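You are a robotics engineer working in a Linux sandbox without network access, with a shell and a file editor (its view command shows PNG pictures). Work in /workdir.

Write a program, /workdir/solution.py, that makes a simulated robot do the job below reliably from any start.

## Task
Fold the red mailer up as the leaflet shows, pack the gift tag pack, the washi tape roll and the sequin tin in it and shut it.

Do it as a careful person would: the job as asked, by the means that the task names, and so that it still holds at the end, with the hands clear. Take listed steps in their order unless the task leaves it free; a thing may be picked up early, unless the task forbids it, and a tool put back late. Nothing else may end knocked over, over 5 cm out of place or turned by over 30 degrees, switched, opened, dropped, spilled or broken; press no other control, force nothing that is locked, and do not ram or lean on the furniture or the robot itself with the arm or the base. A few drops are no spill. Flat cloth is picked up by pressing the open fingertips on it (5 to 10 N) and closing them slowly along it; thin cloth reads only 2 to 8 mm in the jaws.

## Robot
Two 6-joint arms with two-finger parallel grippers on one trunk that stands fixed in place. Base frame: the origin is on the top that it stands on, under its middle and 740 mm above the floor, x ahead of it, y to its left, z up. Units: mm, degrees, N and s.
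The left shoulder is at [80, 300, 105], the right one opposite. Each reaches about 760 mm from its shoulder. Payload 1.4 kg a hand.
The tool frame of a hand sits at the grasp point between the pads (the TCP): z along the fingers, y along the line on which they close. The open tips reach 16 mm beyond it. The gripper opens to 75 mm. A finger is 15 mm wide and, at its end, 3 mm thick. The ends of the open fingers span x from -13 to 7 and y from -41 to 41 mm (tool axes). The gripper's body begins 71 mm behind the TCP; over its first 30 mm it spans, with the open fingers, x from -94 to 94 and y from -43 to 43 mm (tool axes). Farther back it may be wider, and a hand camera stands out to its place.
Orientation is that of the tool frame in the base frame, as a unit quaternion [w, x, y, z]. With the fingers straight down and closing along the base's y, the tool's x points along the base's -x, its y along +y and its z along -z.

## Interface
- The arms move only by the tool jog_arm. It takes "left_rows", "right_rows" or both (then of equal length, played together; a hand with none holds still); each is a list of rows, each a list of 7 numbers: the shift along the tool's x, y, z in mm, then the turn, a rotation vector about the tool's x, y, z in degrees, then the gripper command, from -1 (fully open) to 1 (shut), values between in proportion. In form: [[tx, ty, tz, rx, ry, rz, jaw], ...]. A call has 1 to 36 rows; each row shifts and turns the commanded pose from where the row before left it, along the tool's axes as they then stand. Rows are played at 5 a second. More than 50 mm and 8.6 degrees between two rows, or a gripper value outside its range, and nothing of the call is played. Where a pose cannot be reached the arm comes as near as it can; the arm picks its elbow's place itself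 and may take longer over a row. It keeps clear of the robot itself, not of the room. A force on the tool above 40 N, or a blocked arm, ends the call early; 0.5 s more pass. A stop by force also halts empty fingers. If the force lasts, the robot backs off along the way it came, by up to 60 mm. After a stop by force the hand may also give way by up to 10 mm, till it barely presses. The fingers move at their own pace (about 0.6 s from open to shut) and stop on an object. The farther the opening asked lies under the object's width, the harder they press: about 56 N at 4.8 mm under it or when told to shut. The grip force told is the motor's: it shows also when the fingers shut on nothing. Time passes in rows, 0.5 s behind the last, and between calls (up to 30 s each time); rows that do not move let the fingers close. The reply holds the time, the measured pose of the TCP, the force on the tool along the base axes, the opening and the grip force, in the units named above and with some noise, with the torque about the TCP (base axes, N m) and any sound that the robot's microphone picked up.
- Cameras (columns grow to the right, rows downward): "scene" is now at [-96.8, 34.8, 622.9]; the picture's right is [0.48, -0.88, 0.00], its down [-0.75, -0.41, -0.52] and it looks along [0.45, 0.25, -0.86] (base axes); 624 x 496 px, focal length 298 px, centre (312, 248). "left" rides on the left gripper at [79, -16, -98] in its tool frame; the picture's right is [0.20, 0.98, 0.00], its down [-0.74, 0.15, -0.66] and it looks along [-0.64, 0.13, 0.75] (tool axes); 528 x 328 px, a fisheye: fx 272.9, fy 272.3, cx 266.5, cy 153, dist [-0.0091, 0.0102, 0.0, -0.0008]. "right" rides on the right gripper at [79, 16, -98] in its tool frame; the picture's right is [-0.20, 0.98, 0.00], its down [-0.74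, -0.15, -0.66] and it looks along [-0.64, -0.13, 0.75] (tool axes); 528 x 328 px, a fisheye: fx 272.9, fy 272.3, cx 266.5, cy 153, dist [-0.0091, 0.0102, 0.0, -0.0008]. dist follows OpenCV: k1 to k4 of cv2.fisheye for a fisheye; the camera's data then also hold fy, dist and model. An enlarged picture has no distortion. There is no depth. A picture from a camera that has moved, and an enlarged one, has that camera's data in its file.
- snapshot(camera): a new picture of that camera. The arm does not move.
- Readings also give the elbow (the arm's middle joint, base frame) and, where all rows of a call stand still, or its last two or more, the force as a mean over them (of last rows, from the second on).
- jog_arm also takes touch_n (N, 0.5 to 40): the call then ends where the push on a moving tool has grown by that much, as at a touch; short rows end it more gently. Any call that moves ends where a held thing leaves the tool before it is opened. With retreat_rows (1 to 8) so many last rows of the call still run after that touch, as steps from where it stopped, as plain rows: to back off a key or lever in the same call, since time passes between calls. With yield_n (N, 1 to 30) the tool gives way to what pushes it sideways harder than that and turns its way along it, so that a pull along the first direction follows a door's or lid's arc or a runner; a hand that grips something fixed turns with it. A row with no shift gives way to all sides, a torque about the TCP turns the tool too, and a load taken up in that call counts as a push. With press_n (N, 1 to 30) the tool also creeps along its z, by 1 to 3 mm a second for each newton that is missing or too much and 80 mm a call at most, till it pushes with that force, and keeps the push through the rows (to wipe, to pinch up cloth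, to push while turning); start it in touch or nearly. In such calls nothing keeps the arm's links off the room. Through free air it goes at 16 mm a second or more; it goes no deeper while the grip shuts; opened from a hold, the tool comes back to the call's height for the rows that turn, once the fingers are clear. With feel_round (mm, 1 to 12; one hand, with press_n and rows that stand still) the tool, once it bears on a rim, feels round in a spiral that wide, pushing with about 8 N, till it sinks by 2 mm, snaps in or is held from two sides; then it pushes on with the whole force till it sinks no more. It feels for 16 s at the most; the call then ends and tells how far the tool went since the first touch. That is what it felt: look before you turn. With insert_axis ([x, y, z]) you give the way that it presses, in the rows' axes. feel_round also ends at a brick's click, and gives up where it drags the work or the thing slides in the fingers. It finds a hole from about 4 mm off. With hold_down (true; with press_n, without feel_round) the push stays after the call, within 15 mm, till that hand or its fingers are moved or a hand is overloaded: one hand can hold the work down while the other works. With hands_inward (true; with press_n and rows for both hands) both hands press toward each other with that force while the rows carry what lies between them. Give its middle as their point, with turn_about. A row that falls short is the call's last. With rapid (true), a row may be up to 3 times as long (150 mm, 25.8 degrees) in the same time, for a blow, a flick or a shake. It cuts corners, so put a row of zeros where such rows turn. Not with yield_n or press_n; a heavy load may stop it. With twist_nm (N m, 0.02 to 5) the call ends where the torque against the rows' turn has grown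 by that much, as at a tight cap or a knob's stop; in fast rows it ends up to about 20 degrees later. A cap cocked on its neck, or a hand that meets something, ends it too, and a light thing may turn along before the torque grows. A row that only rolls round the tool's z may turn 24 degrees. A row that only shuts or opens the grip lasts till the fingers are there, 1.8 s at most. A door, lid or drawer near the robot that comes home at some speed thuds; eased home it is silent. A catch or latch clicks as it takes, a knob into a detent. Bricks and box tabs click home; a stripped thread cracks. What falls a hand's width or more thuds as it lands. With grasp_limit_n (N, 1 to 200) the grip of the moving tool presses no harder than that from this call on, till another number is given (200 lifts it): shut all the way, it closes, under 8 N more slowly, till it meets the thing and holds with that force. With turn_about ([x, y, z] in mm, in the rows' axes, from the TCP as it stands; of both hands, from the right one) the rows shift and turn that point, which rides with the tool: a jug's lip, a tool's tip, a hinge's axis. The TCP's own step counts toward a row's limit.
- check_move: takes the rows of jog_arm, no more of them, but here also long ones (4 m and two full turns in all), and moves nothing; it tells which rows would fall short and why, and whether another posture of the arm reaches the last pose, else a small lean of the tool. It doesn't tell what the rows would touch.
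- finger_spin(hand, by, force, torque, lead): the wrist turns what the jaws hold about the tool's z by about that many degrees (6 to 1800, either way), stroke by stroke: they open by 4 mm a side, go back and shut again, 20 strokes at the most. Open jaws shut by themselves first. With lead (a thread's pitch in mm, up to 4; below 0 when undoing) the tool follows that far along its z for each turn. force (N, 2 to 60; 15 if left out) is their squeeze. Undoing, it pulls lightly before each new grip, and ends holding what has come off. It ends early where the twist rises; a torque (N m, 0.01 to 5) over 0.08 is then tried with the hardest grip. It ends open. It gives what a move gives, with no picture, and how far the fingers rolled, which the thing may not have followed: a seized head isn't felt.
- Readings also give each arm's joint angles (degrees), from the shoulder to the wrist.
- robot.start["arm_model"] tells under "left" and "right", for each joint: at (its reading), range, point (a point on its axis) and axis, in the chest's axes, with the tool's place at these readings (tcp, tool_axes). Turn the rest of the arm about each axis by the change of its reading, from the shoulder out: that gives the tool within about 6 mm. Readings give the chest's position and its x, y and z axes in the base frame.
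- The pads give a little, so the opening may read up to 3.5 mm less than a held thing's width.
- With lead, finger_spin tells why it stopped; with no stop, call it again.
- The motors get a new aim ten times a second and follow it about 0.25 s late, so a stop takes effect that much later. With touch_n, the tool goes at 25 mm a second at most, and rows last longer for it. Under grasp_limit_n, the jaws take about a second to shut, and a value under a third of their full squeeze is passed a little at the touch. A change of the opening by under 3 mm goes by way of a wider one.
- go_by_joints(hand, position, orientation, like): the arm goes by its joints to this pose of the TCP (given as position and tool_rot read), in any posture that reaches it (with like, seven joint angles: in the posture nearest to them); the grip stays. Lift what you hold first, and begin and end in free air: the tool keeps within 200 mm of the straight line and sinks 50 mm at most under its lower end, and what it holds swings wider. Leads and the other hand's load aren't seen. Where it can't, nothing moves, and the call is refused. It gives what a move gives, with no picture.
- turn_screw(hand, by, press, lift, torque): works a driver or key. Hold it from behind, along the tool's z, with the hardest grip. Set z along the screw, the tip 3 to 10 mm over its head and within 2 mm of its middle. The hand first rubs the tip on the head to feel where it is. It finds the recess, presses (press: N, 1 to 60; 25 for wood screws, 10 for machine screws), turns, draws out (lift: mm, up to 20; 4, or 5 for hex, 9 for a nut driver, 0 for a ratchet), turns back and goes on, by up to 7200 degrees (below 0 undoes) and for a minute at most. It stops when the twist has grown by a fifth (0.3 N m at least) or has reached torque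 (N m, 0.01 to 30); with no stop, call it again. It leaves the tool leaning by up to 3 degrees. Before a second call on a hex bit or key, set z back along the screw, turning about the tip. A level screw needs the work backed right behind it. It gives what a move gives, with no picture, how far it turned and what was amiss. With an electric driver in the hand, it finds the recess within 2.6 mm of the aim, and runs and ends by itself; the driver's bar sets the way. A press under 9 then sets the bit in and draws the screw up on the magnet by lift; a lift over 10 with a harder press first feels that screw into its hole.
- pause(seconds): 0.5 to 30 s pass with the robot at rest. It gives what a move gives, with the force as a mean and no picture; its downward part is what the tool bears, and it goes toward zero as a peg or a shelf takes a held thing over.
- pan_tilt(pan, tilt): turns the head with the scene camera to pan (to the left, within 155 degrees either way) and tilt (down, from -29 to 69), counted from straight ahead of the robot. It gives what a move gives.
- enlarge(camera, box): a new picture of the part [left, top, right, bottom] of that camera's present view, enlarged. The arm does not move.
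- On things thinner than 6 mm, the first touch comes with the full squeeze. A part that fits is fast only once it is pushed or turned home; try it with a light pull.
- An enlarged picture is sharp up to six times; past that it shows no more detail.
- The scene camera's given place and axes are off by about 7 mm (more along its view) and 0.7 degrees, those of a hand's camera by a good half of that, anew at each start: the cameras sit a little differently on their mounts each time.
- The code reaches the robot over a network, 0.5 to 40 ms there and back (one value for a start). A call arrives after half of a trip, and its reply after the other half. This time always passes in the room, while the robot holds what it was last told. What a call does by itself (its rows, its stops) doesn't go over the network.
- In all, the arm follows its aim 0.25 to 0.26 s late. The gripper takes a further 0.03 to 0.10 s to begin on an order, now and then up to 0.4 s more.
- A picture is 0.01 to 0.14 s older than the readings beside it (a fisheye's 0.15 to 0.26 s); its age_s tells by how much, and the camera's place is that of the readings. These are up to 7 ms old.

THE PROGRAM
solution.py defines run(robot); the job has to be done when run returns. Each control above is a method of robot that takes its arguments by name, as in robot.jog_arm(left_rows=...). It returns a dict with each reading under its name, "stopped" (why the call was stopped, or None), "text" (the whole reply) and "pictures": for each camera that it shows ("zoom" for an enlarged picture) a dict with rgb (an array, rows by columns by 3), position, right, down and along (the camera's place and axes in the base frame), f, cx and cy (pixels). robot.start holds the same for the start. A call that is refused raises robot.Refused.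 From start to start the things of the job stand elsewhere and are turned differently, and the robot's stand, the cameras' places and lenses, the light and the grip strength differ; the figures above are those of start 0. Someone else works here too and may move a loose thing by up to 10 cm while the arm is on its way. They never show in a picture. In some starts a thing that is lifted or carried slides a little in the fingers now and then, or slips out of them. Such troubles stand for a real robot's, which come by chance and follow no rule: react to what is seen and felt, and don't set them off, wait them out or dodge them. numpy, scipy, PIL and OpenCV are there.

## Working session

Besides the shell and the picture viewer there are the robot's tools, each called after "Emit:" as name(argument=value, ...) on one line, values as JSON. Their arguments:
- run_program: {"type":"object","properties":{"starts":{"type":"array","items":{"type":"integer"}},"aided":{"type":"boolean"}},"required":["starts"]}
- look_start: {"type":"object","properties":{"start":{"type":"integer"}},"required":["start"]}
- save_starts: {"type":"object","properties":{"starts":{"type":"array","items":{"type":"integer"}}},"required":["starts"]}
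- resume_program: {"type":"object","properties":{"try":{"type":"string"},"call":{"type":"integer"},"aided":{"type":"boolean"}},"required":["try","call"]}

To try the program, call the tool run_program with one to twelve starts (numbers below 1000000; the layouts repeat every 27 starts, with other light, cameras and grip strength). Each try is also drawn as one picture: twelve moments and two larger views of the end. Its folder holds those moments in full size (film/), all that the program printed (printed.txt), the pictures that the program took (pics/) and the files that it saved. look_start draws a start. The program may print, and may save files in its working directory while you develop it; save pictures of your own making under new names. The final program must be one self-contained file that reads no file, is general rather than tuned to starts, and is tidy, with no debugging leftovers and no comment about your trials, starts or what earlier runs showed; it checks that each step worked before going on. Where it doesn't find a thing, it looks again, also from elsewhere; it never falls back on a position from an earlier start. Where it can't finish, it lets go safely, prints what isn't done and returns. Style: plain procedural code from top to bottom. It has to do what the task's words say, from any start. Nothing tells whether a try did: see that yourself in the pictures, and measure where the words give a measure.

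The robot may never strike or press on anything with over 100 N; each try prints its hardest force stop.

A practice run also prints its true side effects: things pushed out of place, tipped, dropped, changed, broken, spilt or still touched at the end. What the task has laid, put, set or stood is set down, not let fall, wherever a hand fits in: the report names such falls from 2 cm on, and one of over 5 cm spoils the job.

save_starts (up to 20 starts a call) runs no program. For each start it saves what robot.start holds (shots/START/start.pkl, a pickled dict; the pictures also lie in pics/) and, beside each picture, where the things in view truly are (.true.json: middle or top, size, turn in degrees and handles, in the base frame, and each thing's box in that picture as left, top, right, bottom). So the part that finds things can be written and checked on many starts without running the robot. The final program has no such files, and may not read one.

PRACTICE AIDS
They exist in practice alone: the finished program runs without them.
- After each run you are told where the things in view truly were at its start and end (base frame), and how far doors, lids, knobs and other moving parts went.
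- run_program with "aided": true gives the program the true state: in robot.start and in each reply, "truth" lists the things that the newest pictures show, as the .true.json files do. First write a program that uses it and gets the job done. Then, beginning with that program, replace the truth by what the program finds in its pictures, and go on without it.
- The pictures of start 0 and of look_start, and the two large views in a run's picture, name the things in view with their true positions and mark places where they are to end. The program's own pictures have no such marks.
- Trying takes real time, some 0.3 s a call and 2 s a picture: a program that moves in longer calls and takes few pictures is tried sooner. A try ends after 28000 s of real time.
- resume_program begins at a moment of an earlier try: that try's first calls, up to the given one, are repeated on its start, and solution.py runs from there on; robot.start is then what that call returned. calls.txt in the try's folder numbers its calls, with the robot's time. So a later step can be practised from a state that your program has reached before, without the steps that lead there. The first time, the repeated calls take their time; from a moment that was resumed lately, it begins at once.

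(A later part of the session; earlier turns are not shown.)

```bash
cd /workdir; cat r.sh; wc -l my/*.py; cat my/lib.py
```

```text
#!/bin/bash
# r.sh "stages" [run call [nodry]]: build the pipeline with these stages, optionally from a saved state, and dry-run it
cd /workdir; if [ -n "$2" ]; then python3 my/state.py $2 $3 > /tmp/state.py; else echo > /tmp/state.py; fi
if [ "$1" = all ]; then echo > /tmp/stages.py; else echo "STAGES = '$1'" > /tmp/stages.py; fi
./b.sh my/lib.py my/vis.py my/dbg.py /tmp/state.py my/ops.py my/main2.py /tmp/stages.py; [ -n "$2" ] && [ -z "$4" ] && python3 my/dry.py; python3 my/undef.py
     9 my/an.py
    26 my/c1.py
    69 my/cal.py
    48 my/cal2.py
     9 my/cal3.py
    53 my/cal4.py
    35 my/cal5.py
    34 my/cm.py
    73 my/dbg.py
    71 my/dry.py
    12 my/e10.py
     8 my/e11.py
    15 my/e12.py
    10 my/e13.py
     5 my/e14.py
     6 my/e15.py
     6 my/e16.py
     4 my/e17.py
     4 my/e18.py
    15 my/e19.py
    28 my/e20.py
    26 my/e21.py
    13 my/e22.py
     8 my/e23.py
    16 my/e24.py
    10 my/e25.py
    12 my/e26.py
    22 my/e27.py
    16 my/e7.py
    21 my/e8.py
    15 my/e9.py
    15 my/fl.py
    95 my/geo.py
    14 my/it1.py
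    22 my/it2.py
    12 my/it3.py
    24 my/kin.py
     8 my/lg.py
   344 my/lib.py
    13 my/lk.py
   133 my/main1.py
   377 my/main2.py
    16 my/mo.py
    20 my/mont.py
   661 my/ops.py
    22 my/packsearch.py
    26 my/probe.py
    23 my/rect.py
    12 my/state.py
    13 my/stiff.py
     9 my/sub.py
    41 my/t.py
     9 my/tk.py
    38 my/tk1.py
    15 my/top.py
    14 my/tv.py
     7 my/undef.py
    20 my/v1.py
    51 my/views.py
   342 my/vis.py
  3095 total
import re
from contextlib import suppress

import cv2
import numpy as np
from scipy.ndimage import map_coordinates
from scipy.optimize import least_squares
from scipy.spatial.transform import Rotation as Rot
UP = np.array([0., 0., 1.])
BASE = {'left': np.array([60., 300., 0.]), 'right': np.array([60., -300., 0.])}
SIDE = {'left': 1, 'right': -1}
OTHER = {'left': 'right', 'right': 'left'}
LIMITS = np.array([[-148, 148], [-88, 118], [2, 175], [-88, 88], [-88, 88], [-118, 118]], float)
STIFF = np.array([80., 80, 60, 10, 12, 10]) * 1000
SAG = np.array([0, 0.45 / 400, 0.4 / 400, 0.35 / 100, 0.8 / 100, 0])
USUAL_ERROR = np.array([0, 0, 0, 0, 0, 0, 0, 0, 0, 0, -0.7, -0.6, 0, 0, 0, 0, 0, 0])
ERROR_SPREAD = np.array([1, 1, 1, 2, 2, 2.5, 4, 4, 2, 0.3, 0.3, 0.4, 4, 4, 4, 0.4, 0.4, 0.4])
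TIP = np.array([-1., 0, 15.])
S = {}


class Setback(Exception):
    pass


class Unfinished(Exception):
    pass


def unit(v):
    v = np.asarray(v, float)
    return v / np.sqrt(v @ v)


def rotation(degrees):
    return cv2.Rodrigues(np.radians(np.asarray(degrees, float)))[0]


def turn(axis, deg):
    return rotation(unit(axis) * deg)


def cross(a, b):
    return np.array([a[1] * b[2] - a[2] * b[1], a[2] * b[0] - a[0] * b[2], a[0] * b[1] - a[1] * b[0]])


def frame(z, x):
    z = unit(z)
    x = unit(np.asarray(x, float) - z * np.dot(x, z))
    return np.column_stack([x, cross(z, x), z])


def ik(hand, P, R):
    W = P - 166.3 * R[:, 2] - 44 * R[:, 0] - BASE[hand]
    az = np.arctan2(W[1], W[0])
    r = np.array([np.cos(az), np.sin(az), 0])
    n = cross(UP, r)
    side = np.arcsin(np.clip(R[:, 2] @ n, -1, 1))
    pitch = np.arctan2(R[:, 2] @ r, R[2, 2]) % (2 * np.pi)
    u, v = W @ r - 20 - 74 * np.sin(pitch), W[2] - 105 - 74 * np.cos(pitch)
    c = (u * u + v * v - 264 ** 2 - 252.2 ** 2) / (2 * 264 * 252.2)
    e = np.arccos(np.clip(c, -1, 1))
    sh = np.arctan2(u, v) - np.arctan2(252.2 * np.sin(e), 264 + 252.2 * np.cos(e))
    el = e + np.radians(13.76)
    x0 = r * np.cos(pitch) - UP * np.sin(pitch)
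    roll = np.arctan2(cross(x0, R[:, 0]) @ R[:, 2], x0 @ R[:, 0])
    q = np.degrees([az, sh, el, pitch - sh - el, side, roll])
    slack = min((q - LIMITS[:, 0]).min(), (LIMITS[:, 1] - q).min(), np.degrees(e) - 12 if c < 1 else -12 - 100 * (c - 1))
    return q, slack


def chain(hand, q):
    az, sh, el, wr, side, roll = np.radians(q)
    r = np.array([np.cos(az), np.sin(az), 0])
    n = cross(UP, r)
    along = lambda a: r * np.sin(a) + UP * np.cos(a)
    pitch = sh + el + wr
    shoulder = BASE[hand] + 20 * r + 105 * UP
    elbow = shoulder + 264 * along(sh)
    wrist = elbow + 252.2 * along(sh + el - np.radians(13.76))
    W = wrist + 74 * along(pitch)
    z = along(pitch) * np.cos(side) + n * np.sin(side)
    R = frame(z, turn(z, np.degrees(roll)) @ along(pitch + np.pi / 2))
    return W + 166.3 * z + 44 * R[:, 0], R, [BASE[hand], shoulder, elbow, wrist, W, W], [UP, n, n, n, -along(pitch + np.pi / 2), z]


def fk(hand, q):
    return chain(hand, q)[:2]


def torques(hand, q, point, F):
    P, R, joints, axes = chain(hand, q)
    return np.array([axis @ cross(P + R @ point - joint, F) for joint, axis in zip(joints, axes)])


def sagged(hand, q):
    return q + SAG * torques(hand, q, np.array([-35, 0, -110]), -UP)


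def corrected(hand, q, error):
    P, R = fk(hand, q + error[:6])
    Q = rotation([error[9], error[10], 0])
    return BASE[hand] + error[6:9] + (1 + error[11] / 100) * Q @ (P - BASE[hand]), Q @ R


def true_pose(hand, P, R):
    return corrected(hand, sagged(hand, ik(hand, P, R)[0]), S['error'][hand])


def motor_pose(hand, P, R):
    p, Q = P, R
    for _ in range(3):
        got, turned = true_pose(hand, p, Q) if ik(hand, p, Q)[1] > -12 else (P, R)
        p, Q = p + P - got, R @ turned.T @ Q
    q, slack = ik(hand, p, Q)
    return (p, Q) if slack > 0 else fk(hand, np.clip(q, *LIMITS.T))


def note(r):
    S['last'] = r
    S['clicks'] = S.get('clicks', 0) + str(r.get('heard')).count('click')
    return r


def wait(seconds):
    note(S['robot'].pause(seconds=seconds))


def reading(hand):
    r = S['last']
    w, x, y, z = r[hand + '_tool_rot']
    return np.array(r[hand + '_position'], float), Rot.from_quat([x, y, z, w]).as_matrix()


def measured(hand):
    return true_pose(hand, *reading(hand))


def force(hand):
    return np.array(S['last'][hand + '_ft_force'])


def sync(hand):
    S['cmd'][hand] = measured(hand)


def begin(robot):
    S.update(robot=robot, last=robot.start, cmd={}, jaw={}, error=dict(scene=np.zeros(6), left=USUAL_ERROR, right=USUAL_ERROR))
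    for h in BASE:
        sync(h)
        S['jaw'][h] = 1 - 2 * min(robot.start[h + '_width'], 75) / 75
        if S['jaw'][h] > 0.9: S['jaw'][h] = 1
        if S['jaw'][h] < -0.97: S['jaw'][h] = -1


def blend(R0, R1, t):
    return R0 @ Rot.from_rotvec(t * Rot.from_matrix(R0.T @ R1).as_rotvec()).as_matrix()


def between(a, b, t):
    return a[0] + t * (b[0] - a[0]), blend(a[1], b[1], t)


def dense(start, poses, step, ang=7.0):
    out = []
    for a, b in zip([start, *poses], poses):
        turned = np.degrees(Rot.from_matrix(a[1].T @ b[1]).magnitude())
        n = int(max(1, np.ceil(max(np.linalg.norm(b[0] - a[0]) / step, turned / ang) - 1e-6)))
        out += [between(a, b, k / n) for k in range(1, n + 1)]
    return out


def play(paths, jaws=None, **opts):
    S['jaw'].update(jaws or {})
    for h, path in paths.items():
        sl = [ik(h, *p)[1] for p in path]
        if min(sl) < 0: say('UNREACH', h, int(np.argmin(sl)), len(sl), ik(h, *path[int(np.argmin(sl))]))
    count = min(36, max(map(len, paths.values())))
    rows, before = {h + '_rows': [] for h in paths}, dict(S['cmd'])
    for h, path in paths.items():
        P0, R0 = motor_pose(h, *S['cmd'][h])
        for k in range(count):
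            S['cmd'][h] = path[min(k, len(path) - 1)]
            P, R = motor_pose(h, *S['cmd'][h])
            rows[h + '_rows'].append([*map(float, R0.T @ (P - P0)), *map(float, Rot.from_matrix(R0.T @ R).as_rotvec(degrees=True)), float(S['jaw'][h])])
            P0, R0 = P, R
    try:
        r = note(S['robot'].jog_arm(**rows, **opts))
    except S['robot'].Refused as refusal:
        S['cmd'].update(before)
        raise Setback(refusal)
    if r['stopped']:
        paths = {h: paths.get(h, [S['cmd'][h]]) for h in BASE}
        for h in BASE:
            sync(h)
        row = re.search(r'row (\d+).*left the tool', r['stopped'])
        if not row:
            raise Setback(r['stopped'])
        return play({h: dense(S['cmd'][h], path[int(row[1]) - 1:] or path[-1:], 30) for h, path in paths.items()}, **opts)
    rest = {h: path[count:] for h, path in paths.items() if path[count:]}
    return play(rest, **opts) if rest else r


def move(hand, poses, step=30, jaw=None, **opts):
    return play({hand: dense(S['cmd'][hand], poses, step)}, None if jaw is None else {hand: jaw}, **opts)


def shift(hand, d, step=30, **opts):
    P, R = S['cmd'][hand]
    return move(hand, [(P + np.asarray(d, float), R)], step, **opts)


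def grip(hand, jaw, rows=3, **opts):
    return play({hand: [S['cmd'][hand]] * rows}, {hand: jaw}, **opts)


def joint_path(hand, P, R):
    q0, q1 = ik(hand, *S['cmd'][hand])[0], ik(hand, P, R)[0]
    n = int(max(2, np.abs(q1 - q0).max() / 5))
    lowest = min(P[2], S['cmd'][hand][0][2])
    stations = [fk(hand, q0 + (q1 - q0) * k / n) for k in range(1, n)]
    return dense(S['cmd'][hand], [(np.r_[p[:2], max(p[2], lowest)], Q) for p, Q in stations] + [(P, R)], 44, 8.0)


def swing(hand, P, R, jaw=None):
    return play({hand: joint_path(hand, np.asarray(P, float), R)}, None if jaw is None else {hand: jaw})


def settle(hand, tol=1.0, tries=3):
    goal = S['cmd'][hand]
    for _ in range(tries):
        sync(hand)
        if np.linalg.norm(S['cmd'][hand][0] - goal[0]) < tol:
            break
        move(hand, [goal, goal])
    S['cmd'][hand] = goal


def settle_both():
    goal = dict(S['cmd'])
    for hand in BASE:
        sync(hand)
    both(goal.get, goal.get)


def pose_at(hand, p, R, F=None, tip=TIP):
    P = np.asarray(p, float) - R @ tip
    if F is None:
        return P, R
    q = ik(hand, P, R)[0]
    return fk(hand, q + np.degrees(torques(hand, q, tip, F) / STIFF))


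def leaning(hand, p, tilt, roll=0):
    r = unit((np.asarray(p) - BASE[hand]) * [1, 1, 0])
    z = -UP * np.cos(np.radians(tilt)) + r * np.sin(np.radians(tilt))
    return frame(z, turn(z, roll) @ -r)


def both(*stations, step=30, jaw=None, **opts):
    paths, at = {h: [] for h in BASE}, dict(S['cmd'])
    for station in stations:
        goal = {h: station(h) for h in BASE}
        n = max(len(dense(at[h], [goal[h]], step)) for h in BASE)
        for h in BASE:
            paths[h] += [between(at[h], goal[h], k / n) for k in range(1, n + 1)]
        at = goal
    return play(paths, None if jaw is None else dict.fromkeys(BASE, jaw), **opts)


def panel_table():
    span = lambda x, y0, y1: [(-x, y0), (x, y0), (x, y1), (-x, y1)]
    table = {'floor': (None, 0, (0, 0), span(98.3, -61.5, 61.5)),
             'front': ('floor', 61.5, (0, -1), span(95, -125.5, -61.5)),
             'back': ('floor', 61.5, (0, 1), span(95, 61.5, 126.5)),
             'lid': ('back', 126.5, (0, 1), span(87, 126.5, 245.7)),
             'tuck': ('lid', 245.7, (0, 1), [(-81, 245.7), (81, 245.7), (81, 286), (76, 298), (64, 304), (-64, 304), (-76, 298), (-81, 286)])}
    for s in (1, -1):
        side = lambda points, t=1: [(s * x, t * y) for x, y in points]
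        ear = [(95, 64), (150.5, 64), (150.5, 108), (125, 122), (95, 124)]
        table.update({('front ear', s): ('front', 95, (s, 0), side(ear, -1)),
                      ('back ear', s): ('back', 95, (s, 0), side(ear)),
                      ('wing', s): ('lid', 87, (s, 0), side([(87, 127), (105, 133), (125, 152), (141, 177), (141, 219), (87, 239)])),
                      ('outer', s): ('floor', 98.3, (s, 0), side([(98.3, -61.5), (163.3, -61.5), (163.3, 61.5), (98.3, 61.5)])),
                      ('top', s): (('outer', s), 163.3, (s, 0), side([(163.3, -58), (170.1, -58), (170.1, 58), (163.3, 58)])),
                      ('inner', s): (('top', s), 170.1, (s, 0), side([(170.1, -58), (231, -55.5), (231, 55.5), (170.1, 58)]))})
    return {k: (parent, at, np.array([*d, 0.]), np.array([(x, y, 1.5) for x, y in outline])) for k, (parent, at, d, outline) in table.items()}


PANELS = panel_table()


def twist(point, axis):
    K = np.zeros((4, 4))
    K[:3, :3] = np.cross(np.eye(3), axis)
    K[:3, 3] = cross(point, axis)
    return K


HINGES = {name: twist(d * at + 1.5 * UP, cross(d, UP) if parent else UP) for name, (parent, at, d, _) in PANELS.items()}


def fold(box):
    placed = {}
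    for name, (parent, *_) in PANELS.items():
        K, angle = HINGES[name], np.radians(box.get(name, 0) if parent else box['yaw'])
        M = np.eye(4) + np.multiply.outer(np.sin(angle), K) + np.multiply.outer(1 - np.cos(angle), K @ K)
        if not parent:
            M[..., 0, 3], M[..., 1, 3] = box['x'], box['y']
        placed[name] = placed[parent] @ M if parent else M
    return {name: (M[..., :3, :3], M[..., :3, 3]) for name, M in placed.items()}


def on(box, name, x, y, z=1.5):
    R, t = fold(box)[name]
    return t + R @ np.array([x, y, z], float)


def tool(hand, p, z, y):
    z = unit(z)
    return max((frame(z, cross(s * np.asarray(y, float), z)) for s in (1, -1)), key=lambda R: ik(hand, *pose_at(hand, p, R))[1])


def lean(d, deg):
    return -UP * np.cos(np.radians(deg)) + unit(d) * np.sin(np.radians(deg))


def tip_of(hand, tip=TIP):
    P, R = measured(hand)
    return P + R @ tip


def press(hand, p, R, newtons, aside=0):
    move(hand, [pose_at(hand, p + 12 * UP, R)], step=20)
    settle(hand, tries=1)
    move(hand, [pose_at(hand, p, R), pose_at(hand, p, R, -4 * UP)], step=8)
    p = tip_of(hand)
    move(hand, [pose_at(hand, p, R, -newtons * UP), pose_at(hand, p, R, aside - newtons * UP)], step=12)
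    S['held', hand] = p, R


def unpress(hand, rise=40):
    p, R = tip_of(hand), S.pop(('held', hand))[1]
    move(hand, [pose_at(hand, p, R), pose_at(hand, p + rise * UP, R)], step=15)
```

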